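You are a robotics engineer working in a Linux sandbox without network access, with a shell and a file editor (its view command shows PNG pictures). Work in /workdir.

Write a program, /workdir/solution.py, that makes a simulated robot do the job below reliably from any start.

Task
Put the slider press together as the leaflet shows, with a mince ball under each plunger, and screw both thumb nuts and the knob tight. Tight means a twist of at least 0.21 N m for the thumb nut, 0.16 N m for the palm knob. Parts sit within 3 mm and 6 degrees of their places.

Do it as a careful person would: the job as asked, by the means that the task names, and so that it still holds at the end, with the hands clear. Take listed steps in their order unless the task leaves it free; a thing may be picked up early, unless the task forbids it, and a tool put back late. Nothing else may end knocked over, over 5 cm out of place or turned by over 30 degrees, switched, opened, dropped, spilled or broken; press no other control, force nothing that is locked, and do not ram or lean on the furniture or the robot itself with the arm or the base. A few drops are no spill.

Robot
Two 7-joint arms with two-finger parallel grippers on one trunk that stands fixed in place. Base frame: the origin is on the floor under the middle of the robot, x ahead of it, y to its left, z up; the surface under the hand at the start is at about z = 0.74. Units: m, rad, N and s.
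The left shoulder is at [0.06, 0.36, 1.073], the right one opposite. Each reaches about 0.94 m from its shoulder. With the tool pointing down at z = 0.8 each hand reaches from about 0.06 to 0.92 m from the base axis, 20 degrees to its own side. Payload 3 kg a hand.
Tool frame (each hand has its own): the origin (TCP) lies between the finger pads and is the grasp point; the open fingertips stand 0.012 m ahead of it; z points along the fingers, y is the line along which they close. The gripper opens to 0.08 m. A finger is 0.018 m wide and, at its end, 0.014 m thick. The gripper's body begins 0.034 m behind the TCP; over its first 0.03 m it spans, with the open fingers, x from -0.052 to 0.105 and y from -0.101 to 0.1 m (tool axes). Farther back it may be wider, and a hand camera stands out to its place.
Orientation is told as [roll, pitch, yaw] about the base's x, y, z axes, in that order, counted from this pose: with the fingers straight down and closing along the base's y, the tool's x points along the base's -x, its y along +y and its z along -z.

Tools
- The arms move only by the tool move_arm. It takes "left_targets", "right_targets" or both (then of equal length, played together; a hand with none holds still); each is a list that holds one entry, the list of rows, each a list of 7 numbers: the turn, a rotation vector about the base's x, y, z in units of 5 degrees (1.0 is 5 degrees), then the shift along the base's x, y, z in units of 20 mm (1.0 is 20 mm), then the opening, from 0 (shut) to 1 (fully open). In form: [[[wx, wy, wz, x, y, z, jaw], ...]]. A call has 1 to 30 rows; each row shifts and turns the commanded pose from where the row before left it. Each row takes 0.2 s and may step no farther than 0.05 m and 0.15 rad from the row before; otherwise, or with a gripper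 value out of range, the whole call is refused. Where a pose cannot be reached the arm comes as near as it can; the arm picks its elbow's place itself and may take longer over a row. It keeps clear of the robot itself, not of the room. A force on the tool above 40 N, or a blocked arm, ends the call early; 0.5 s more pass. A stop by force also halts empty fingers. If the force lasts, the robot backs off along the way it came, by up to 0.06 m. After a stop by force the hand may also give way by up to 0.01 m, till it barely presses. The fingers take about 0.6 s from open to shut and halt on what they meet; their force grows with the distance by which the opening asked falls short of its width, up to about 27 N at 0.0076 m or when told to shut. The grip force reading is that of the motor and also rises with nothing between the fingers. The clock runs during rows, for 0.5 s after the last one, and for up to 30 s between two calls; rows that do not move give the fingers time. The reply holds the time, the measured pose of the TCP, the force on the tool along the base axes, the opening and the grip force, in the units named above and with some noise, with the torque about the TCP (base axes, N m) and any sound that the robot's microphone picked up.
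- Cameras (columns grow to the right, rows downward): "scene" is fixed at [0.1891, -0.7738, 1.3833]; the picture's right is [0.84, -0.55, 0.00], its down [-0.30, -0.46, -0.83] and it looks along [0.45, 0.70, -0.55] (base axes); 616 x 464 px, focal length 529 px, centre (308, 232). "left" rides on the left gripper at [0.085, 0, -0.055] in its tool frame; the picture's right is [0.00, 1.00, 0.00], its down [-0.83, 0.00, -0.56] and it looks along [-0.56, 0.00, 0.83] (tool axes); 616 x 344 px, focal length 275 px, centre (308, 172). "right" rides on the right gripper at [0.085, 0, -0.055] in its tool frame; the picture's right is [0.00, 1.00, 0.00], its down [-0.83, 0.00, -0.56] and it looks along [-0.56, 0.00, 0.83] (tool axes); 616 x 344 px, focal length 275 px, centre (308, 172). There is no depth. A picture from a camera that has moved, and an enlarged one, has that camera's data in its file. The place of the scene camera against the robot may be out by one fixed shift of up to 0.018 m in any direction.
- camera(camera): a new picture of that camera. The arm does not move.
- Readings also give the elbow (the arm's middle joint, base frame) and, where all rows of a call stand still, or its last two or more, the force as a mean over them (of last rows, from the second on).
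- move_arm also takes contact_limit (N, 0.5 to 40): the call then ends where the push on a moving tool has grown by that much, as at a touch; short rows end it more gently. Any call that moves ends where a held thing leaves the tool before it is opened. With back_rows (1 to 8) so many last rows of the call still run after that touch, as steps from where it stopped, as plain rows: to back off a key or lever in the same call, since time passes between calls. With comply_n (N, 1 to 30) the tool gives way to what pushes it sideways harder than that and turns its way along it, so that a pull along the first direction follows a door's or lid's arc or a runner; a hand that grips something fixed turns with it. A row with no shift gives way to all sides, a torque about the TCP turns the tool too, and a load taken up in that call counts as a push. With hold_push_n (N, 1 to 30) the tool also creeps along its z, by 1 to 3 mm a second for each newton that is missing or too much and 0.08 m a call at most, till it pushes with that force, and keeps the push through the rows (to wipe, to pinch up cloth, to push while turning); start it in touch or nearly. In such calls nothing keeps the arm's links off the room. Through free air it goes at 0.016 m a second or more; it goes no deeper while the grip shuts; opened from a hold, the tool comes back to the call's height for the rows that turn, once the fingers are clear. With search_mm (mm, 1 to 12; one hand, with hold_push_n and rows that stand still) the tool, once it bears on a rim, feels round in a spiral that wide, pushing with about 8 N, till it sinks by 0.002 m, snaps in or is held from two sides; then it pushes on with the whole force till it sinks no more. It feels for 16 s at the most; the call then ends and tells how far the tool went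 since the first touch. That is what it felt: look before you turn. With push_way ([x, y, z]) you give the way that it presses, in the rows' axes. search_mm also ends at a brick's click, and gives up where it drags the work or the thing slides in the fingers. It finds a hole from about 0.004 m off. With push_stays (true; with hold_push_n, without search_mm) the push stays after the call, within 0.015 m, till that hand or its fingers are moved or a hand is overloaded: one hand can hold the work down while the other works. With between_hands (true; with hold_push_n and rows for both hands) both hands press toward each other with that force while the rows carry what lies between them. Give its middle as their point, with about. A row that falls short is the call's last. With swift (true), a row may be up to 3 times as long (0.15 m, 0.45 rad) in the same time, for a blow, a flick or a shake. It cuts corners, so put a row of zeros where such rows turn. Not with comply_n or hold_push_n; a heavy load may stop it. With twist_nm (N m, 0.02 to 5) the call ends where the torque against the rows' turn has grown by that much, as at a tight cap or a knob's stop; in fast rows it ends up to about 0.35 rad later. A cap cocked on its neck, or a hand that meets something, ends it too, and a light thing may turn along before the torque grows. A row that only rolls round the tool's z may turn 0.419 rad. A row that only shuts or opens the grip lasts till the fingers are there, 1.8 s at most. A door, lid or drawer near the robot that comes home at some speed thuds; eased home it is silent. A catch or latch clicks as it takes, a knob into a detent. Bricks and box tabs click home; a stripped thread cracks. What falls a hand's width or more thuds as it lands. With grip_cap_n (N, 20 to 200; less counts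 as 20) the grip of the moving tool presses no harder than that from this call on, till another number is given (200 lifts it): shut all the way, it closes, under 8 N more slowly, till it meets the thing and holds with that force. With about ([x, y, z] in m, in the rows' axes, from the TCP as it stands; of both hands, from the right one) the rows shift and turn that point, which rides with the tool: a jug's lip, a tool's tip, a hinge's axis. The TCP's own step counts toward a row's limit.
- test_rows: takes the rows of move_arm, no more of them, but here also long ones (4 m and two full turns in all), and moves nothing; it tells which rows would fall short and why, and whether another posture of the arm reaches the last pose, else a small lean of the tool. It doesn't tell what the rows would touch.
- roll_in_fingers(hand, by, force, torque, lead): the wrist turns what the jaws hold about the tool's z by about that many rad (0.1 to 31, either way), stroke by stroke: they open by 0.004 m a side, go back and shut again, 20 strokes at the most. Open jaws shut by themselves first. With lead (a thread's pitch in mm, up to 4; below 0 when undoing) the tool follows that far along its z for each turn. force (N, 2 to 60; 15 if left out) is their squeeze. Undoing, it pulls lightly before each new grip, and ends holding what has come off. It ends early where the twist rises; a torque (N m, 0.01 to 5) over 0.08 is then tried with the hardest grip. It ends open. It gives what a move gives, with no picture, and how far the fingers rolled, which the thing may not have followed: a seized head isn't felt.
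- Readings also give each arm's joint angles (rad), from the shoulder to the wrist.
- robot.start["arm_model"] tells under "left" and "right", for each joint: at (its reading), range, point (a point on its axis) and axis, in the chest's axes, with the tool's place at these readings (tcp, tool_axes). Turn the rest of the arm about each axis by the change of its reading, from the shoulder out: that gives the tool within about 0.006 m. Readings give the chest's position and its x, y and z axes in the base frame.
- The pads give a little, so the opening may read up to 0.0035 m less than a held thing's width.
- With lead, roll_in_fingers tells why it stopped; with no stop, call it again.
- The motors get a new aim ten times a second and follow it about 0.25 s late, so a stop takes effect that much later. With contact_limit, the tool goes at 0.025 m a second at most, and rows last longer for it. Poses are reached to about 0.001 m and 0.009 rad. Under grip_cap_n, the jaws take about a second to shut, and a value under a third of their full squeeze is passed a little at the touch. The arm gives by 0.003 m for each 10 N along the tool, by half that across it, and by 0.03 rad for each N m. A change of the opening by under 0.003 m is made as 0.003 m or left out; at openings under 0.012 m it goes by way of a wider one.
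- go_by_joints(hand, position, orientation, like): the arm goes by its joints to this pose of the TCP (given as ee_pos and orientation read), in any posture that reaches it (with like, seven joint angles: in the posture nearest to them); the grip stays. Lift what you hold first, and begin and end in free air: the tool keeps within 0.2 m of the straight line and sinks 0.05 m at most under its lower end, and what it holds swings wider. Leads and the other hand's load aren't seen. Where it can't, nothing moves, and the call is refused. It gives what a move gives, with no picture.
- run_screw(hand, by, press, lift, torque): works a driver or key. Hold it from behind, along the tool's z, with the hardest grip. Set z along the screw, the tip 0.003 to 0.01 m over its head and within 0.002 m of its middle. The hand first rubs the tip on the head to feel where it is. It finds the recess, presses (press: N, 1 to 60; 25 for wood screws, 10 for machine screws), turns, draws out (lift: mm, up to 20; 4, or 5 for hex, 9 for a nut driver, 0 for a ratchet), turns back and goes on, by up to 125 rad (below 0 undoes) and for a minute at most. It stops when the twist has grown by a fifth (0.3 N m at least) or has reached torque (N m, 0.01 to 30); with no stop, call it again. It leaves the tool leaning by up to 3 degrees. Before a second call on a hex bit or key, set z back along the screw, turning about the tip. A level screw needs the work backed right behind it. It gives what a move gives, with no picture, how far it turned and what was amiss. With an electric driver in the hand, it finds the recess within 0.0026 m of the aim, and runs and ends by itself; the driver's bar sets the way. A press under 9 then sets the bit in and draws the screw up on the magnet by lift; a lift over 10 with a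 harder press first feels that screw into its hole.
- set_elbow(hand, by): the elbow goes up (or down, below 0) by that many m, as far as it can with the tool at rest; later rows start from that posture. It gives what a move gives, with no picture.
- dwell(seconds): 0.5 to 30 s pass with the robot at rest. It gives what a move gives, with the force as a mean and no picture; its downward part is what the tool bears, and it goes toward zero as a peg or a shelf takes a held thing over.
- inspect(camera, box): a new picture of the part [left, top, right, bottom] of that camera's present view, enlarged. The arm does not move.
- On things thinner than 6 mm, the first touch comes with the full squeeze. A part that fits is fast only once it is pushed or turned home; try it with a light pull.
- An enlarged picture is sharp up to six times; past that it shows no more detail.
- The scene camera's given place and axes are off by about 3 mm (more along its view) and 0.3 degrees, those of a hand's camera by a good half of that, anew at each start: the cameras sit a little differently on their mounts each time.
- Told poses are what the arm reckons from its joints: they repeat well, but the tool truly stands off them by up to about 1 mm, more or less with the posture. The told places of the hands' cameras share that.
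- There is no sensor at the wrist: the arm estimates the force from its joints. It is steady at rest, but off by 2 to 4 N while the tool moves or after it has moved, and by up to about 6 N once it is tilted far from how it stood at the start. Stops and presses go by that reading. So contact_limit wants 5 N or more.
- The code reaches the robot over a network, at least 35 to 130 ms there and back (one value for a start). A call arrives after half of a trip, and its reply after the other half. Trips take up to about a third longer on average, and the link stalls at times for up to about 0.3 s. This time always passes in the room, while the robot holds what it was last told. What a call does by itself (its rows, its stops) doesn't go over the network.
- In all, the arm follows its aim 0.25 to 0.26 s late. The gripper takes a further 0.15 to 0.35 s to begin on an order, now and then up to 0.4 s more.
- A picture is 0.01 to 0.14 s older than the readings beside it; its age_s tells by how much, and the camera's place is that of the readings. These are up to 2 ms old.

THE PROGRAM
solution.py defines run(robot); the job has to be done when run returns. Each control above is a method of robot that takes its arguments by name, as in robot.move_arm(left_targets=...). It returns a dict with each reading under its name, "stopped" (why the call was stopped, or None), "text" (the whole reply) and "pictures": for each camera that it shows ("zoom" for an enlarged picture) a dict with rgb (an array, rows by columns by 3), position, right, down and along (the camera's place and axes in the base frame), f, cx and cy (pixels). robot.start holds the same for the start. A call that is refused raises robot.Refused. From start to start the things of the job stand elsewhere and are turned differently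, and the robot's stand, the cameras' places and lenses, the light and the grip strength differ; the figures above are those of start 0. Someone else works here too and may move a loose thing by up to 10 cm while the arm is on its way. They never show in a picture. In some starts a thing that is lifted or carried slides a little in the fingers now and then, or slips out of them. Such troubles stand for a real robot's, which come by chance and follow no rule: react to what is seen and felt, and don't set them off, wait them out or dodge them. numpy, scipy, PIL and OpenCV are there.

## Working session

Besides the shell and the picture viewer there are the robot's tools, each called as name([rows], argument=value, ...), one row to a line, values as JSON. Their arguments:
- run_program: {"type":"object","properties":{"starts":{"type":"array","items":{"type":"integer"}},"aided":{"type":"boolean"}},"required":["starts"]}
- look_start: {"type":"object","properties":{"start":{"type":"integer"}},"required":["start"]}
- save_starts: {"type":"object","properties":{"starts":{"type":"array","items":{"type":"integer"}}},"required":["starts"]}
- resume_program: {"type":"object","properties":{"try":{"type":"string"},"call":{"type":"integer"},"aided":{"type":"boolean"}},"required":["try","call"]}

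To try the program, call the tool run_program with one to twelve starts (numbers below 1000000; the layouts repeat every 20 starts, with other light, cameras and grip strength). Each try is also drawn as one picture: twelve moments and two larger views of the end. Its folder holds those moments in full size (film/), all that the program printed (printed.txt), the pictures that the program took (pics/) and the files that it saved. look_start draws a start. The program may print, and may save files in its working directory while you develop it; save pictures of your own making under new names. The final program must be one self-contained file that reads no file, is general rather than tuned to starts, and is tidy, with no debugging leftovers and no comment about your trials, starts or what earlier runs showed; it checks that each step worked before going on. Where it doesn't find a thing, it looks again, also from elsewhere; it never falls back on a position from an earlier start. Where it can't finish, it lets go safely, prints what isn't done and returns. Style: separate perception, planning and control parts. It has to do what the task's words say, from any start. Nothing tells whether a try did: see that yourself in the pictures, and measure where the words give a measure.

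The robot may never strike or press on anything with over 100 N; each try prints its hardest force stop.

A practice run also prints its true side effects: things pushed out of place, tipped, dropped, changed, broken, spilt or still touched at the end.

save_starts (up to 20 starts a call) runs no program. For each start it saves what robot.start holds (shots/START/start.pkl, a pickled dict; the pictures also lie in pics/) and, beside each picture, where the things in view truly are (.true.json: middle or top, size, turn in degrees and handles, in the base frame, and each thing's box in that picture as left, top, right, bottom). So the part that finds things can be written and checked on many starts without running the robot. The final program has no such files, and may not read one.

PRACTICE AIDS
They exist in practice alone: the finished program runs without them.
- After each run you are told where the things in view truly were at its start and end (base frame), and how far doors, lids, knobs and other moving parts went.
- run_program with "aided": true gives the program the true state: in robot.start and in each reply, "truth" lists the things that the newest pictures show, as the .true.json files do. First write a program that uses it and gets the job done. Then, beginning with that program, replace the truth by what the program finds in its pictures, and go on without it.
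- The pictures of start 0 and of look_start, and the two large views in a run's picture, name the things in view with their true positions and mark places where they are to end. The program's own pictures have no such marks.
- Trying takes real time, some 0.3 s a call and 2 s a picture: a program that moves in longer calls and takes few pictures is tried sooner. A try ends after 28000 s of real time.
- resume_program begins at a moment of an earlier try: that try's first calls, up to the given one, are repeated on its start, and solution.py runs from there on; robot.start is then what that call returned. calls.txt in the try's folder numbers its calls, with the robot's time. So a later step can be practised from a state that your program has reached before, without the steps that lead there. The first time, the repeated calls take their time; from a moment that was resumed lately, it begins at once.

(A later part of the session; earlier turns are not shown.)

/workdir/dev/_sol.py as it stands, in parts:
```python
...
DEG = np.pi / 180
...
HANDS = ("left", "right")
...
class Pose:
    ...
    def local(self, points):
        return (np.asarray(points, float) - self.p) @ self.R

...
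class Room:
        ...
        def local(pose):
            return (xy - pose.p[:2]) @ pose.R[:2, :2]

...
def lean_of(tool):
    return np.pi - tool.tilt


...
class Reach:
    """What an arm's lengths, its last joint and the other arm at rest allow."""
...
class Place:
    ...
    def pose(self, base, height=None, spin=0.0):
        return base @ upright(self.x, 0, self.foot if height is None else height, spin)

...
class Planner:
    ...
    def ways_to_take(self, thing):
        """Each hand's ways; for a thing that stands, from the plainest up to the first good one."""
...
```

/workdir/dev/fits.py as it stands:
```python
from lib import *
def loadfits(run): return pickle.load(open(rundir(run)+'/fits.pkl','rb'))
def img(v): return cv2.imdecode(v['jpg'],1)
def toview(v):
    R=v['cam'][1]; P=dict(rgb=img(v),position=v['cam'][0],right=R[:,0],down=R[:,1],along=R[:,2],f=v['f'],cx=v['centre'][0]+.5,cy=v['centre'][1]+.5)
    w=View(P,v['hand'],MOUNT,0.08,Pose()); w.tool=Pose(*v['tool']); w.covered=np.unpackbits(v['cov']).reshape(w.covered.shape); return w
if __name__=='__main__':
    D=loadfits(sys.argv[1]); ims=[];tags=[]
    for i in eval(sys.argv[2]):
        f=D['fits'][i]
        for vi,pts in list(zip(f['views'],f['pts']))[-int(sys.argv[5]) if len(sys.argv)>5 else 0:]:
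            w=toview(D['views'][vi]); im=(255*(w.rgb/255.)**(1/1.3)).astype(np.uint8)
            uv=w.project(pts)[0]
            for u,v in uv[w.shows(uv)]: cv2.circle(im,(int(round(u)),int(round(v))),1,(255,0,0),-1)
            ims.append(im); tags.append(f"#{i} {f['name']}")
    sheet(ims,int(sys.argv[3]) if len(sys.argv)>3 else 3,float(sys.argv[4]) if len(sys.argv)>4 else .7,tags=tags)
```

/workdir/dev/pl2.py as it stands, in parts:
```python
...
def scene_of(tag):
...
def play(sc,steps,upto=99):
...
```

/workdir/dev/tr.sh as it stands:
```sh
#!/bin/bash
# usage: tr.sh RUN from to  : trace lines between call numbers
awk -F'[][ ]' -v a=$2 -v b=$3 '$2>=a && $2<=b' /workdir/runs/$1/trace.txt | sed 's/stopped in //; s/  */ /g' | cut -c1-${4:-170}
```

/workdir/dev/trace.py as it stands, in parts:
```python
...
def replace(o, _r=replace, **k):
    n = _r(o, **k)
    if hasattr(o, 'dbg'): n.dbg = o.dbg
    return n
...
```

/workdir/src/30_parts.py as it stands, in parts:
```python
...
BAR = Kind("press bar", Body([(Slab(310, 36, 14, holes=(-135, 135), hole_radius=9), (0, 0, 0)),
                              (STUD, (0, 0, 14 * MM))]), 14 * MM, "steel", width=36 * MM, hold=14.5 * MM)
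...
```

```bash
cd /workdir && dev/tr.sh 031_start19 130 260 170 | grep -E "TAKE|SURVEY|PUTDOWN|STUD|MISH|fit#.*bar"; cd dev; cat > t.py <<'E'
from pl2 import *
sc,steps=scene_of('31:19:2')
t=[t for t in sc.loose if t.kind is BAR][0]; print(len(sc.done),t.pose.p,t.pose.yaw/DEG, sc.base.local(t.pose.p))
R=[Reach(h) for h in HANDS]
for k in (1,2,4):
    P=Planner(replace(sc,loose=[t],done=[p for s in steps[:k] for p in s]),R); print(k,[(w.reach.hand,round(lean_of(w.grasp)/DEG),round(w.merit,4)) for w in P.ways_to_take(t)])
print(play(sc,steps))
E
python3 t.py | cut -c1-700; grep -n "^BAR" -A8 ../src/30_parts.py | head -14
```

```text
[132 183] TAKE disc left [429.8 225.3 740. ] yaw-22 lean0 tilt0
[158 211] TAKE bar left [427.3 -14.1 740. ] yaw-90 lean0 tilt0
[161 218] fit#27 part bar sup0.09 n336 d [-5.8 0.9 -0.1] rot [ 0. -0. -0.3]
[161 218] MISHAP the press bar is not where it was
[181 240] SURVEY base [543.7 -6.8 740. ] 87.8 missing {} [] guesses [('bar', [451, 31, 747])]
[181 240] STUDY bar [451.3 30.8 747. ]
[190 255] STUDIED (array([450.5, 31.4, 744.4]), 0, 'true-[-0.5 -0.4 8.6] tilt0')
[190 255] TAKE ring left [568.1 226.1 740. ] yaw-45 lean0 tilt0
[204 279] MISHAP INJECTED drop of mould ring at [541. -6. 917.]
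[224 300] SURVEY base [543.9 -6.5 740. ] 87.9 missing {'ring': 1} [] guesses [('ring', [336, -30, 770]), ('ring', [524, 72, 810]), ('ring', [508, -24, 810])]
[224 300] STUDY ring [336. -30. 770.]
[236 322] STUDIED (array([334.9, -29.1, 769.1]), 90, 'true-[-0.9 -2.9 0.9] tilt90')
[236 322] TAKE ring left [566.6 367.7 740. ] yaw-0 lean0 tilt0
[258 353] TAKE ring left [750.1 410.1 740. ] yaw7 lean0 tilt0
3 [0.4513 0.0308 0.74  ] -90.119006262551 [0.0341 0.0938 0.    ]
1 [('left', 0, np.float64(0.0042)), ('left', 15, np.float64(0.0037)), ('left', 15, np.float64(0.0037)), ('right', 0, np.float64(0.0042)), ('right', 15, np.float64(0.0037)), ('right', 15, np.float64(0.0037))]
2 []
4 []
[RESCUE bar l lean0 [0.45 0.03]t0->[0.39 0.13]t0/0] rinL rinL rinL balR balR balR pluL pluL pluL^15 sprR sprR barL busR busL nutR nutL [DETOUR knob r lean15 [ 0.31 -0.34]t0->[ 0.37 -0.41]t0/0] knoR t10/1.5
68:BAR_FOOT = 116 * MM
69-
70-SEAT = Lathe([(23.1, 0), (26.3, 0), (26.3, 2.5), (25.8, 3), (23.9, 3), (23.1, 2.2), (23.1, 0)],
71-             creases=(2, 3, 4, 5), rim=False)
72-POST = Lathe([(0, 0), (5, 0), (5, 119), (4, 120), (4, 136.2), (3.2, 137), (0, 137)], creases=(4, 5))
73-STUD = rod(4, 12)
74-BASE = Kind("base", Body([(Slab(320, 100, 16), (0, 0, 0))]
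75-                         + [(SEAT, (k * SEAT_PITCH, 0, BASE_TOP)) for k in (-1, 0, 1)]
76-                         + [(POST, (k * POST_X, 0, BASE_TOP)) for k in (-1, 1)]), 155 * MM, "black")
--
88:BAR = Kind("press bar", Body([(Slab(310, 36, 14, holes=(-135, 135), hole_radius=9), (0, 0, 0)),
89-                              (STUD, (0, 0, 14 * MM))]), 14 * MM, "steel", width=36 * MM, hold=14.5 * MM)
90-BUSH = part("guide bush", "brass", width=28, hold=25.5, waist=17, shape=Lathe(
91-    [(5.4, 0), (7.4, 0), (8.4, 1), (8.4, 12), (13.3, 12), (14, 12.7), (14, 20.3), (13.3, 21), (6.2, 21),
```

```bash
cd /workdir; wc -l src/*.py; cat dev/build.sh; ls runs | tail -8; cat src/62_choosing.py
```

```text
   107 src/10_head.py
   222 src/20_shapes.py
   128 src/30_parts.py
   239 src/40_edges.py
   133 src/50_survey.py
   158 src/55_finding.py
   142 src/58_measuring.py
    95 src/59_strays.py
   294 src/60_planning.py
   346 src/62_choosing.py
   219 src/70_control.py
    63 src/75_looking.py
   308 src/80_handling.py
    92 src/90_job.py
  2546 total
#!/bin/bash
cd /workdir; cat src/*.py dev/trace.py "$@" > solution.py; python3 -c "import ast;ast.parse(open('solution.py').read())" && wc -l solution.py
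027_start7
028_start7
029_start12
030_start0
031_start11
031_start14
031_start19
031_start8


# ======================================================================================
# Planning: where the parts go, which hand takes which, and what has to be moved first
# ======================================================================================

@dataclass(eq=False)
class Place:
    """Where a part belongs on the base. The heights are those of the part's foot.

    It ends at foot, first meets its guide at mouth, and is lowered to stop, or till the TCP is
    at floor.
    """
    kind: Kind
    x: float
    foot: float
    mouth: float
    stop: float
    floor: float

    def pose(self, base, height=None, spin=0.0):
        return base @ upright(self.x, 0, self.foot if height is None else height, spin)

    def release_height(self, grip):
        return max(self.stop, self.floor - grip.inverse().p[2])

    def has_on_its_axis(self, base, thing):
        x, y, z = self.pose(base).local(thing.pose.p)
        return (thing.kind is self.kind and (thing.pose.tilt < 5 * DEG or self.kind is BALL)
                and np.hypot(x, y) < (10 if self.kind is BALL else 3.5) * MM and self.foot + z < self.mouth + 3 * MM)

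    def holds(self, base, thing):
        """Whether the thing sits in this place."""
        above = self.pose(base).local(thing.pose.p)[2]
        return self.has_on_its_axis(base, thing) and abs(above) < (8 if self.kind is BALL else 3) * MM


def leaflet_steps():
    """The leaflet's steps in their order, each with its places."""
    seats, posts = [k * SEAT_PITCH for k in (0, -1, 1)], [-POST_X, POST_X]
    steps = [(DISC, seats, 18, 21, 17, 0), (RING, seats, 18, 30, 17, 0), (BALL, seats, 30, 84, 0, 98.5),
             (PLUNGER, seats, 70.5, 84, 71.5, 0), (SPRING, posts, 18, 155, 18, 124),
             (BAR, [0], 116, 155, 116.5, 0), (BUSH, posts, 117.5, 155, 117.5, 143),
             (NUT, posts, 138.5, 155, 147, 0), (KNOB, [0], 129.5, 141.5, 135.5, 0)]
    return [[Place(kind, x, *(np.array(heights) * MM)) for x in xs] for kind, xs, *heights in steps]


TWISTED_IN = (BUSH, NUT, KNOB)  # these jam when they are pushed straight
THREADS = {NUT: (1.25, 0.42), KNOB: (1.25, 0.33)}  # pitch in mm, and the twist to stop at


def spins_of(kind):
    """The turns about its axis that make no difference to a part."""
    return np.arange(-180, 180, 7.5 if kind.round else 180) * DEG


def opening_to_take(width):
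    return min(width + 0.014, FULL_OPENING)


def opening_to_leave(width):
    return width + 0.008


def pads_at(point, floor, yaw, lean):
    """The tool's pose with the pads round the point, or as near as the fingertips can get above the floor."""
    lowest = floor + 0.0025 + 0.009 * (np.cos(lean) + abs(np.sin(lean)))
    return Pose([*point[:2], max(point[2], lowest)], tool_axes(yaw, lean)) @ Pose(-0.003 * UP)


def holds(thing):
    """Groups of the tool's poses on a thing, the plainest first, each with the thing's pose.

    Within a group the thing sits alike in the fingers.
    """
    kind, pose = thing.kind, thing.pose
    if thing.stands:
        for lean in np.array([0, -15, 15, -30, 30, 45]) * DEG:
            point = (kind.hold + 0.004 * abs(np.sin(lean))) * UP
            yield pose, [pose @ Pose(point, tool_axes(spin, lean)) for spin in spins_of(kind)]
        return
    floor = thing.cloud()[:, 2].min()
    for end in [pose, kind.reversed(pose)][:1 + kind.reversible]:
        towards = np.arctan2(end.axis[1], end.axis[0])
        for lean in np.array([0, 20, 35, 45, 50, 55, 60, -20, -25, -30, -35]) * DEG:
            point = thing.middle if lean == 0 and kind.reversible else end.apply(kind.waist * UP)
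            yaws = (spins_of(kind) if end.tilt > 170 * DEG
                    else [towards, towards + np.pi][int(lean < 0):2 - int(lean > 0)])
            yield end, [pads_at(point, floor, yaw, lean) for yaw in yaws]


def pinches(thing):
    """The tool's poses that pinch a thing from any side, each with the thing's width between the pads."""
    kind, cloud = thing.kind, thing.cloud()
    points = [thing.pose.apply(share * kind.height * UP) for share in ((0.5, 0.15, 0.85) if kind is SPRING else (0.5,))]
    for point, yaw in product(points, np.arange(-180, 180, 10) * DEG):
        across = tool_axes(yaw)[:, 1]
        spread = (cloud[np.abs((cloud - point) @ np.cross(UP, across)) < 0.02] - point) @ across
        for lean in np.array([0, 20, 35, 50, 60, -20, -30]) * DEG:
            yield pads_at(point + across * (spread.max() + spread.min()) / 2, cloud[:, 2].min(), yaw, lean), np.ptp(spread)


def tools_holding(load, pose):
    """The tool's poses that hold the load in this pose, whatever its spin, the fingers level."""
    spins = spins_of(load.kind)
    if load.kind.round and pose.tilt > 1 * DEG:
        wanted, now, turns = ((pose.R[2], load.up, [0]) if load.only_pinched
                              else (np.cross(UP, pose.axis) @ pose.R, load.grip.R[1], [0, np.pi]))
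        spins = np.arctan2(wanted[1], wanted[0]) - np.arctan2(now[1], now[0]) + turns
    return [load.tool_for(pose @ upright(0, 0, 0, spin)) for spin in spins]


def release_tilts(load):
    """The tilts in which the hand can leave the load to rest, each with the tilt to let go at.

    In whole degrees. The table may stop the hand from turning the part all the way; it then tips
    over the rest of the way by itself.
    """
    kind, corners, best = load.kind, hand_corners(opening_to_leave(load.gap)), {}
    if load.only_pinched:
        tilt = round(np.arccos(np.clip(load.up[2], -1, 1)) / DEG)
        return {kind.rests[tilt] if tilt else 0: tilt}
    for tilt in range(0, 181 if kind.round and kind is not BALL else 1, 2):
        rest = kind.rests[tilt] if tilt else 0
        if abs(tilt - rest) >= abs(best.get(rest, rest + 40) - rest):
            continue
        tools = tools_holding(load, kind.laid((0, 0), tilt * DEG, 0, 0))[:2]
        if ((tilt == rest or np.ptp(kind.rests[max(tilt - 3, 0):tilt + 4]) == 0)
                and any(lean_of(tool) < MOST_LEAN and tool.apply(corners)[:, 2].min() > 1 * MM for tool in tools)):
            best[rest] = tilt
            if tilt == 0:
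                break
    return best


@dataclass
class Spot:
    """Where on the table a part is to rest, and in which tilt (in whole degrees)."""
    xy: np.ndarray
    yaw: float
    rest: int

    def holding(self, kind, tilt=None):
        return Thing(kind, kind.laid(self.xy, (self.rest if tilt is None else tilt) * DEG, self.yaw, TABLE_Z))


@dataclass
class Way:
    """How a hand takes a thing: the thing's pose, the tool's, and how good that is."""
    reach: Reach
    thing: Thing
    pose: Pose
    grasp: Pose
    width: float
    opening: float
    merit: float
    up: np.ndarray = None

    @cached_property
    def load(self):
        return Load(self.thing.kind, self.grasp.inverse() @ self.pose, self.width, up=self.up)

    @cached_property
    def releases(self):
        return release_tilts(self.load)


class Planner:
    GOOD = 0.007

    def __init__(self, scene, reaches):
        self.scene, self.reaches = scene, reaches
        self._ways, self._obstacles = {}, {}

    def supposing(self, **changes):
        return Planner(replace(self.scene, **changes), self.reaches)

    def obstacles(self, without=None):
        if without not in self._obstacles:
            self._obstacles[without] = Obstacles(self.scene.without(without))
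        return self._obstacles[without]

    def ways_to_take(self, thing):
        """Each hand's ways; for a thing that stands, from the plainest up to the first good one."""
        if thing not in self._ways:
            ways = self._ways[thing] = []
            width = thing.kind.width if thing.stands else thing.kind.girth
            for reach in self.reaches:
                for pose, tools in holds(thing):
                    for opening in (opening_to_take(width), width + 0.006):
                        grasp, merit = best_stance(reach, self.obstacles(thing), tools, opening)
                        merit = min(merit, opening - width - 0.003)
                        if merit > 0.0015:
                            ways.append(Way(reach, thing, pose, grasp, width, opening, merit))
                            break
                    if merit > self.GOOD and thing.stands:
                        break
        return self._ways[thing]

    def ways_to_pinch(self, thing):
        """The best few ways to get hold of a thing anyhow. It stays in the fingers best where it is narrow."""
        options, ways = list(pinches(thing)) if thing.kind.round else [], []
        for (tool, width), reach in product(options, self.reaches):
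            opening = min(width + 0.008, FULL_OPENING)
            grasp, merit = best_stance(reach, self.obstacles(thing), [tool], opening)
            if min(merit, opening - width - 0.005) > 0.0007:
                merit = min(merit, 0.005) - 0.2 * width
                ways.append(Way(reach, thing, thing.pose, grasp, width, opening, merit, thing.pose.R[2]))
        return sorted(ways, key=lambda way: -way.merit)[:6]

    def stance(self, reach, load, pose, without=None):
        """The best pose of the tool that holds the load in this pose, and its merit."""
        return best_stance(reach, self.obstacles(without), tools_holding(load, pose), opening_to_leave(load.gap))

    def direct_way(self, thing, place):
        """The best way to take the thing straight to the place, or None."""
        best = None
        for way in self.ways_to_take(thing) if thing.stands else ():
            end = place.pose(self.scene.base, place.release_height(way.load.grip))
            tool, room = self.stance(way.reach, way.load, end, thing)
            if tool is not None and lean_of(tool) < (5 if place.kind in TWISTED_IN else 35) * DEG:
                across = sum(max(0, -way.reach.side * pose.p[1]) for pose in (way.grasp, tool))
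                merit = min(way.merit, 0.010) + 2 * min(room, 0.005) - 0.01 * across - 0.012 * lean_of(tool)
                if best is None or merit > best.merit:
                    best = replace(way, merit=merit)
        return best

    def begun_fitting(self, places):
        """A nut or knob that stands on its thread already: a way to take it, and its place; or None."""
        for thing, place in product(self.scene.loose, places):
            if place.kind in THREADS and place.has_on_its_axis(self.scene.base, thing):
                for way in self.ways_to_take(thing):
                    if lean_of(way.grasp) < 8 * DEG:
                        return way, place
        return None

    def next_fitting(self, places):
        """Shares the step's loose parts out among its places. Returns a way and its place."""
        things = [thing for thing in self.scene.loose if thing.kind is places[0].kind][:len(places)]
        ways = {(thing, place): self.direct_way(thing, place) for thing in things for place in places}
        pairs = max((list(zip(things, order)) for order in permutations(places, len(things))),
                    key=lambda pairs: sum(ways[pair].merit + 1 for pair in pairs if ways[pair]))
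        for pair in sorted(pairs, key=lambda pair: places.index(pair[1])):
            if ways[pair]:
                return ways[pair], pair[1]
        return None

    def free_spots(self, thing, rest):
        """Spots on the open table for the thing in this tilt, spread from near to far."""
        grid = np.stack(np.meshgrid(np.arange(0.27, 0.8, 0.02), np.arange(-0.55, 0.5, 0.02)), -1).reshape(-1, 2)
        obstacles, used = self.obstacles(thing), [(9, 9)]
        for xy in grid[np.argsort(np.linalg.norm(grid - thing.middle[:2], axis=1))]:
            if np.linalg.norm(xy - used, axis=1).min() < 0.05 or len(obstacles.near(xy, 0.025)):
                continue
            yaws = [0] if thing.kind.round else thing.pose.yaw / DEG + np.array([0, 30, -30, 60, -60, 90])
            for spot in (Spot(xy, yaw * DEG, rest) for yaw in (range(0, 360, 20) if rest else yaws)):
                there = spot.holding(thing.kind)
                if obstacles.load_clearance(there) > 0.018 and self.scene.room.is_open(there.cloud()[:, :2], 0.03).all():
                    used.append(xy)
                    yield spot

    def release(self, reach, load, spot, tilt, without=None):
        """The tool's pose in which to let go of the load at this tilt, to rest on the spot; or None."""
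        yaws = np.arange(0, 360, 15) * DEG if tilt and not spot.rest else [spot.yaw]
        tools = [tool for yaw in yaws for tool in tools_holding(load, replace(spot, yaw=yaw).holding(load.kind, tilt).pose)]
        tool, merit = best_stance(reach, self.obstacles(without), tools, opening_to_leave(load.gap))
        return tool if merit > 0.002 else None

    def putting_down(self, reach, load, tool, wanted=None):
        """Where the hand can leave what it holds, on the wanted spot if it can: the spot and the tool's pose."""
        tilts, thing = release_tilts(load), load.carried(tool)
        first = [wanted] if wanted and wanted.rest in tilts else []
        for spot in chain(first, *(self.free_spots(thing, rest) for rest in sorted(tilts))):
            if stance := self.release(reach, load, spot, tilts[spot.rest]):
                return spot, stance
        return None

    def parking(self, thing, serves, ways=None):
        """A way to take the thing, and a spot for it that serves, as near upright as may be; or None.

        serves is asked with the planner and the thing as they would be then.
        """
        ways = ways or sorted(self.ways_to_take(thing), key=lambda way: 0.012 * lean_of(way.grasp) - way.merit)
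        releases = {release for way in ways for release in way.releases.items() if release[0] == 0 or not thing.stands}
        for rest, tilt in sorted(releases, key=lambda release: (release[0], abs(release[1] - release[0]))):
            able = [way for way in ways if way.releases.get(rest) == tilt]
            for spot in self.free_spots(thing, rest):
                way = next((way for way in able if self.release(way.reach, way.load, spot, tilt, thing)), None)
                there = spot.holding(thing.kind)
                if way and serves(self.supposing(loose=self.scene.without(thing).loose + [there]), there):
                    return way, spot
        return None

    def making_way(self, things, serves, spots=(), anyhow=True):
        """A parking move of one of the things that serves, else of what stands near it or the spots.

        Where there is none, the thing may be pinched anyhow to get it out.
        """
        for thing in things:
            if move := self.parking(thing, serves):
                return move
        for thing in things:
            helps = serves if self.ways_to_take(thing) else Planner.ways_to_take
            for other in self.scene.without(thing).loose:
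                near = np.linalg.norm(other.middle - [thing.middle, *spots], axis=1).min() < 0.2
                if near and helps(self.supposing(loose=self.scene.without(other).loose), thing):
                    if move := self.parking(other, lambda planner, _: helps(planner, thing)):
                        return move
        for thing in things if anyhow else ():
            if move := self.parking(thing, serves, self.ways_to_pinch(thing)):
                return move
        return None

    def can_raise(self, thing):
        """Whether one move can bring a thing that lies nearer to standing."""
        return any(rest < thing.pose.tilt / DEG - 45 for way in self.ways_to_take(thing) for rest in way.releases)

    def next_clearing(self):
        """Moves what has fallen on the press off it."""
        fallen = [thing for thing in self.scene.loose if self.scene.is_on_press(thing)]
        return self.making_way(fallen, lambda planner, thing: thing.stands or planner.can_raise(thing))

    def next_detour(self, places):
        """Where no part can go straight to a place: moves the part, or what is in its way."""
        def goes_well(planner, thing):
            if not thing.stands:
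                return planner.can_raise(thing)
            return any(way and way.merit > 0.005 for way in (planner.direct_way(thing, place) for place in places))

        things = [thing for thing in self.scene.loose if thing.kind is places[0].kind]
        return self.making_way(things, goes_well, [place.pose(self.scene.base).p for place in places])

    def next_rescue(self, steps):
        """Moves a part of a later step that the first of these steps would shut in."""
        def merit(steps_done, thing):
            built = self.scene.done + [place for step in steps_done for place in step]
            ways = self.supposing(loose=[thing], done=built).ways_to_take(thing)
            return max((way.merit - 0.012 * lean_of(way.grasp) for way in ways), default=-1)

        for index, step in enumerate(steps[1:], 1):
            things = [thing for thing in self.scene.loose
                      if thing.kind is step[0].kind and np.linalg.norm(thing.middle - self.scene.base.p) < 0.3
                      and merit(steps[:1], thing) < min(0.004, merit([], thing) - 0.001)]
            if move := self.making_way(things, lambda _, thing: merit(steps[:index], thing) > self.GOOD, anyhow=False):
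                return move
        return None
```

```bash
cd /workdir; cat src/60_planning.py
```

```text
# ======================================================================================
# Planning: how a hand can stand, and the way from pose to pose
# ======================================================================================

TOOL_DOWN = np.diag([-1.0, 1.0, -1.0])
FULL_OPENING = 0.08
AMPLE_ROOM = 0.015
MOST_LEAN = 62 * DEG


def tool_axes(yaw, lean=0.0):
    """Fingers down, turned by yaw; a lean above 0 lifts the camera's side of the hand."""
    return turn(yaw * UP) @ turn([0, lean, 0]) @ TOOL_DOWN


def tool_yaw(tool):
    return np.arctan2(-tool.R[0, 1], tool.R[1, 1])


def lean_of(tool):
    return np.pi - tool.tilt


def hand_boxes(gap):
    """The hand as boxes (low corner, high corner) in the tool's frame."""
    g = gap / 2 / MM
    fingers = [[(-9, g, -8), (9, g + 14, 12)], [(-10, g, -17), (10, g + 21, -8)], [(-11, g, -36), (11, g + 27, -17)]]
    fingers += [[(a[0], -b[1], a[2]), (b[0], -a[1], b[2])] for a, b in fingers]
    return MM * np.array(fingers + [[(-31, -102, -105), (31, 102, -34)], [(-52, -18, -82), (-28, 18, -43)],
                                    [(28, -8, -80), (80, 8, -48)], [(69, -24, -85), (113, 24, -45)],
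                                    [(-32, -32, -165), (32, 90, -108)]])


def hand_corners(gap):
    return np.vstack([box_corners(box) for box in hand_boxes(gap)])


def outside_boxes(points, boxes):
    """How far each point lies outside each box, along each axis."""
    return np.maximum(boxes[:, 0] - points[:, None], points[:, None] - boxes[:, 1])


def outside_wrist(points):
    """The same for the round link behind the hand."""
    beside = np.hypot(points[:, 0], points[:, 1]) - 0.045
    return np.stack([beside, np.minimum(beside, 0), np.abs(points[:, 2] + 0.1365) - 0.0285], 1)[:, None]


def least_distance(outside):
    """Below 0 where a point lies inside."""
    return float(np.min(np.linalg.norm(np.maximum(outside, 0), axis=2) + np.minimum(outside.max(2), 0), initial=1.0))


class Reach:
    """What an arm's lengths, its last joint and the other arm at rest allow."""
    WRIST_BACK, WRIST_ASIDE, LONGEST, SHORTEST = 0.2104, 0.088, 0.712, 0.204
    RESTS = {1: np.array([0.42, 0.38, 1.10]), -1: np.array([0.38, -0.50, 1.10])}

    def __init__(self, hand):
        self.hand, self.side = hand, 1 if hand == "left" else -1
        self.shoulder = np.array([0.06, 0.36 * self.side, 1.073])
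        self.rest = Pose(self.RESTS[self.side], tool_axes(0))
        self.failed = []

    def wrist(self, tool):
        back = tool.p - self.WRIST_BACK * tool.axis
        way = self.shoulder - back
        return back + self.WRIST_ASIDE * unit(way - tool.axis * (way @ tool.axis))

    def bearing(self, point):
        return np.arctan2(*(point - self.shoulder)[1::-1])

    def twist(self, tool):
        """The tool's yaw from the arm's own plane, counted up towards the nearer joint stop."""
        return wrap(self.side * (tool_yaw(tool) - self.bearing(tool.p)) + 45 * DEG) - 45 * DEG

    def slack(self, tool):
        """Above 0 where the pose is in reach, in m of the arm's stretch."""
        stretch = np.linalg.norm(self.wrist(tool) - self.shoulder)
        twist = self.twist(tool)
        apart = np.linalg.norm((tool.p - self.RESTS[-self.side])[:2]) - 0.27
        return min(self.LONGEST - stretch, stretch - self.SHORTEST, 100 * DEG - twist, twist + 192 * DEG, apart)

    def within(self, tool):
        """The pose, drawn towards the arm's rest as far as it must be to lie well in reach."""
        way = self.rest.at_height(tool.p[2]).p - tool.p
        return next((tool.shifted(share * way) for share in np.arange(0, 1, 0.04)
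                     if self.slack(tool.shifted(share * way)) > 0.01), tool)

    def has_failed_near(self, tool):
        return any(distance(tool, pose.at_height(tool.p[2])) < 0.05 for pose in self.failed)


class Linkage:
    """An arm's joints. To follow the tool it turns them as little as it can, so its elbow wanders."""

    def __init__(self, model, chest):
        self.zero, self.limits = np.array(model["at"]), np.transpose(model["range"])
        self.points, self.axes = chest.apply(model["point"]), unit(model["axis"]) @ chest.R.T
        self.tool = chest @ Pose(model["tcp"], Rotation.from_matrix(np.transpose(model["tool_axes"])).as_matrix())

    def stand(self, angles):
        """The tool's pose, the joints' places, and how each joint moves the tool."""
        motion, points, axes = Pose(), [], []
        for point, axis, R in zip(self.points, self.axes, turn((angles - self.zero)[:, None] * self.axes)):
            points.append(motion.apply(point))
            axes.append(motion.R @ axis)
            motion = motion @ Pose(point - R @ point, R)
        tool = motion @ self.tool
        return tool, np.array(points), np.hstack([np.cross(axes, tool.p - points), axes]).T

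    def follow(self, angles, goal):
        for _ in range(2):
            tool, _, slopes = self.stand(angles)
            miss = np.concatenate([goal.p - tool.p, rotvec_of(goal.R @ tool.R.T)])
            angles = angles + slopes.T @ np.linalg.solve(slopes @ slopes.T + 1e-4 * np.eye(6), miss)
        return angles

    def room(self, angles):
        """Below 0 where the elbow swings out, where it could meet the wall, or the arm gets twisted."""
        shoulder, elbow, wrist = self.stand(angles)[1][[0, 3, 4]]
        outwards = np.sign(shoulder[1]) * (np.array([elbow, wrist]) - shoulder)[:, 1]
        aside = abs((elbow - shoulder) @ unit(np.cross(UP, wrist - shoulder)))
        play = min(1.15 - abs(angles[2]), np.min(np.minimum(angles - self.limits[0], self.limits[1] - angles)[::2]) - 0.1)
        return min(max(0.06, outwards[1]) - outwards[0], 0.1 - aside, 0.1 * play, 0.03)

    def room_along(self, angles, poses):
        return min(map(self.room, list(accumulate(poses, self.follow, initial=angles))[1:]))

    def strays(self, angles, poses):
        """Whether the elbow would get so far out of its place that the way must not be taken."""
        return self.room_along(angles, poses) < min(-0.045, self.room(angles) - 0.005)

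    def swing_for(self, angles, poses):
        """Postures to go through with the tool at rest, so that the elbow then keeps its place."""
        best, best_room = [], self.room_along(angles, poses)
        tool, _, slopes = self.stand(angles)
        free = np.linalg.svd(slopes)[2][-1]
        for way in (free, -free) if best_room < 0 else ():
            postures = [angles]
            while len(postures) < 12 and self.room(postures[-1]) >= min(0, self.room(angles)):
                free = np.linalg.svd(self.stand(postures[-1])[2])[2][-1]
                way = free * np.sign(free @ way)
                postures.append(self.follow(postures[-1] + 0.25 * way, tool))
                room = self.room_along(postures[-1], poses)
                if room > best_room + 0.003:
                    best, best_room = postures[1:], room
        return best


class Obstacles:
    """Everything that a hand and its load have to keep clear of; hands cannot get under the bar."""

    def __init__(self, scene):
        self.room = scene.room
        clouds = [thing.cloud() for thing in scene.things()]
        clouds += [thing.cloud()[::3] - depth * UP for thing in scene.fitted() if thing.kind is BAR
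                   for depth in np.arange(0.012, BAR_FOOT, 0.012)]
        self.points = np.vstack(clouds)

    def near(self, point, radius):
        return self.points[np.sum((self.points[:, :2] - point[:2]) ** 2, 1) < radius ** 2]

    def hand_clearance(self, reach, tool, gap, ahead=1.0):
        """The least room round the hand; room ahead of it counts so many times over."""
        local = tool.local(self.near(tool.p, 0.25))
        local = local[(local[:, 2] < 0.05) & (np.abs(local[:, :2]).max(1) < 0.15)]
        x, y, z = self.room.table.local(tool.apply(hand_corners(gap))).T
        walls = min(self.room.half[0] - x.max(), self.room.half[1] - y.max(), self.room.half[1] + y.min()) + 0.02
        outside = np.hstack([outside_boxes(local, hand_boxes(gap)), outside_wrist(local)]) * [1, 1, ahead]
        return min(least_distance(outside), walls, ahead * z.min(), self._forearm_clearance(reach, tool))

    def _forearm_clearance(self, reach, tool):
        wrist = reach.wrist(tool)
        spine = np.vstack([tool.p - reach.WRIST_BACK * tool.axis, np.linspace(wrist, reach.shoulder + 0.2 * UP, 8)[:4]])
        high = self.points[self.points[:, 2] > spine[:, 2].min() - 0.12]
        wall = self.room.half[1] - self.room.table.local(wrist)[1]
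        return np.linalg.norm(high[:, None] - spine, axis=2).min(initial=wall) - 0.07

    def load_clearance(self, thing):
        cloud = thing.kind.body.cloud
        local = thing.pose.local(self.near(thing.pose.p, np.abs(cloud).max() + 0.06))
        return least_distance(outside_boxes(local, np.array([[np.minimum(cloud.min(0), 0), cloud.max(0)]])))


def best_stance(reach, obstacles, tools, gap):
    """Of the tool's poses, the one with the most room round it and the easiest for the arm.

    Returns the pose and its merit, or None and 0 where none will do.
    """
    easy = []
    for tool in tools:
        slack = min(reach.slack(tool.raised(rise)) for rise in (0, 0.1))
        if slack > 0 and lean_of(tool) < MOST_LEAN and not reach.has_failed_near(tool):
            strain = 0.1 * abs(reach.twist(tool)) + 0.4 * lean_of(tool) + 0.3 * max(0, 1 - slack / 0.03)
            easy.append((max(1 - strain, 0.1), tool))
    best, best_merit = None, 0.0
    for ease, tool in sorted(easy, key=lambda entry: -entry[0]):
        if ease * AMPLE_ROOM <= best_merit:
            break
        merit = ease * min(obstacles.hand_clearance(reach, tool, gap, ahead=4), AMPLE_ROOM)
        if merit > best_merit:
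            best, best_merit = tool, merit
    return best, best_merit


def between(reach, a, b, step):
    """Poses from a to b, the wrist turning the way that its joint allows."""
    sweep = reach.side * (reach.twist(b) - reach.twist(a)) + wrap(reach.bearing(b.p) - reach.bearing(a.p))
    tilt = rotvec_of(turn(-sweep * UP) @ b.R @ a.R.T)
    angle = abs(sweep) + np.linalg.norm(tilt)
    count = int(max(np.linalg.norm(b.p - a.p) / step, angle / (3.5 * step))) + 1
    return [Pose(a.p + s * (b.p - a.p), turn(s * sweep * UP) @ turn(s * tilt) @ a.R)
            for s in np.arange(1, count + 1) / count]


def route(reach, obstacles, start, goal, gap, load=None):
    """Corners of a way up, across and down: the lowest that keeps clear, else the clearest.

    A load stays just above the table for as long as the way is clear there.
    """

    def room_at(tool):
        room = min(obstacles.hand_clearance(reach, tool, gap), 0.012 + 3 * reach.slack(tool))
        return min(room, obstacles.load_clearance(load.carried(tool))) if load else room

    def room_along(corners):
        room = 1.0
        for a, b in zip(corners[1:-2], corners[2:-1]):
            for tool in between(reach, a, b, 0.02):
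                room = min(room, room_at(tool))
                if room < best_room:
                    return room
        return room

    low = []
    if load and lean_of(start) + lean_of(goal) < 40 * DEG and goal.p[2] > start.p[2] + 0.04:
        level = between(reach, start.raised(0.01), goal.at_height(start.p[2] + 0.01), 0.01)
        clear = list(takewhile(lambda tool: min(room_at(tool), room_at(tool.raised(0.03))) > 0.015, level))
        if len(clear) > 4:
            low, start = [start.raised(0.01), clear[-1]], clear[-1]
    heights = np.arange(min(start.p[2], goal.p[2], TABLE_Z + 0.3), TABLE_Z + 0.44, 0.025)
    halfway = between(reach, start, goal, 0.02)
    halfway = halfway[len(halfway) // 2]
    best, best_room = None, -np.inf
    for height, aside in sorted(((h, a) for h in heights for a in (0, -0.08, -0.16, 0.08)),
                                key=lambda way: way[0] + 1.5 * abs(way[1])):
        across = [start] + [halfway.shifted([aside, 0, 0])] * (aside != 0) + [goal]
        corners = [start] + [pose.at_height(max(pose.p[2], height)) for pose in across] + [goal]
        room = room_along(corners)
        if room > best_room + 1e-3:
            best, best_room = corners, room
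        if best_room > 0.012:
            break
    return low + best[1:]


def aimed_at(mount, point, length, axes):
    """The tool's pose with these axes at which its camera looks at the point from that far."""
    return Pose(point - axes @ (mount.p + length * mount.axis), axes)


def viewpoints(scene, reach, mount, thing):
    """Up to three poses of the tool from which its camera sees the thing from different sides.

    Returns them in the order of the wrist's turn, and how good they are.
    """
    obstacles, options, chosen, total = Obstacles(scene), [], [], 0.0
    points = thing.cloud()[::max(1, len(thing.kind.body.cloud) // 40)]
    least = max(0.19, 1.1 * np.ptp(thing.kind.body.cloud, axis=0).max())
    for yaw, lean in product(np.arange(-180, 180, 30) * DEG, (0, 22 * DEG)):
        for length in least + np.array([0, 0.05, 0.1]):
            tool = aimed_at(mount, thing.middle, length, tool_axes(yaw, lean))
            if (reach.slack(tool) > 0.005 and not reach.has_failed_near(tool)
                    and obstacles.hand_clearance(reach, tool, FULL_OPENING) > 0.015):
                seen = 1 - np.mean(hidden_by(scene.neighbours(thing), points, tool.apply(mount.p)))
                options.append((2 * seen - 3 * length - 0.1 * abs(reach.twist(tool)), tool))
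                break

    def merit(option):
        sight = (option[1] @ mount).axis
        return option[0] + min([np.linalg.norm(sight - (other @ mount).axis) for other in chosen] + [0.7])

    while options and len(chosen) < 3:
        best = options.pop(int(np.argmax([merit(option) for option in options])))
        total += merit(best)
        chosen.append(best[1])
    return sorted(chosen, key=reach.twist), total


def either_side(tool, by):
    return [tool.shifted(side * by * tool.R[:, 1]) for side in (1, -1)]
```

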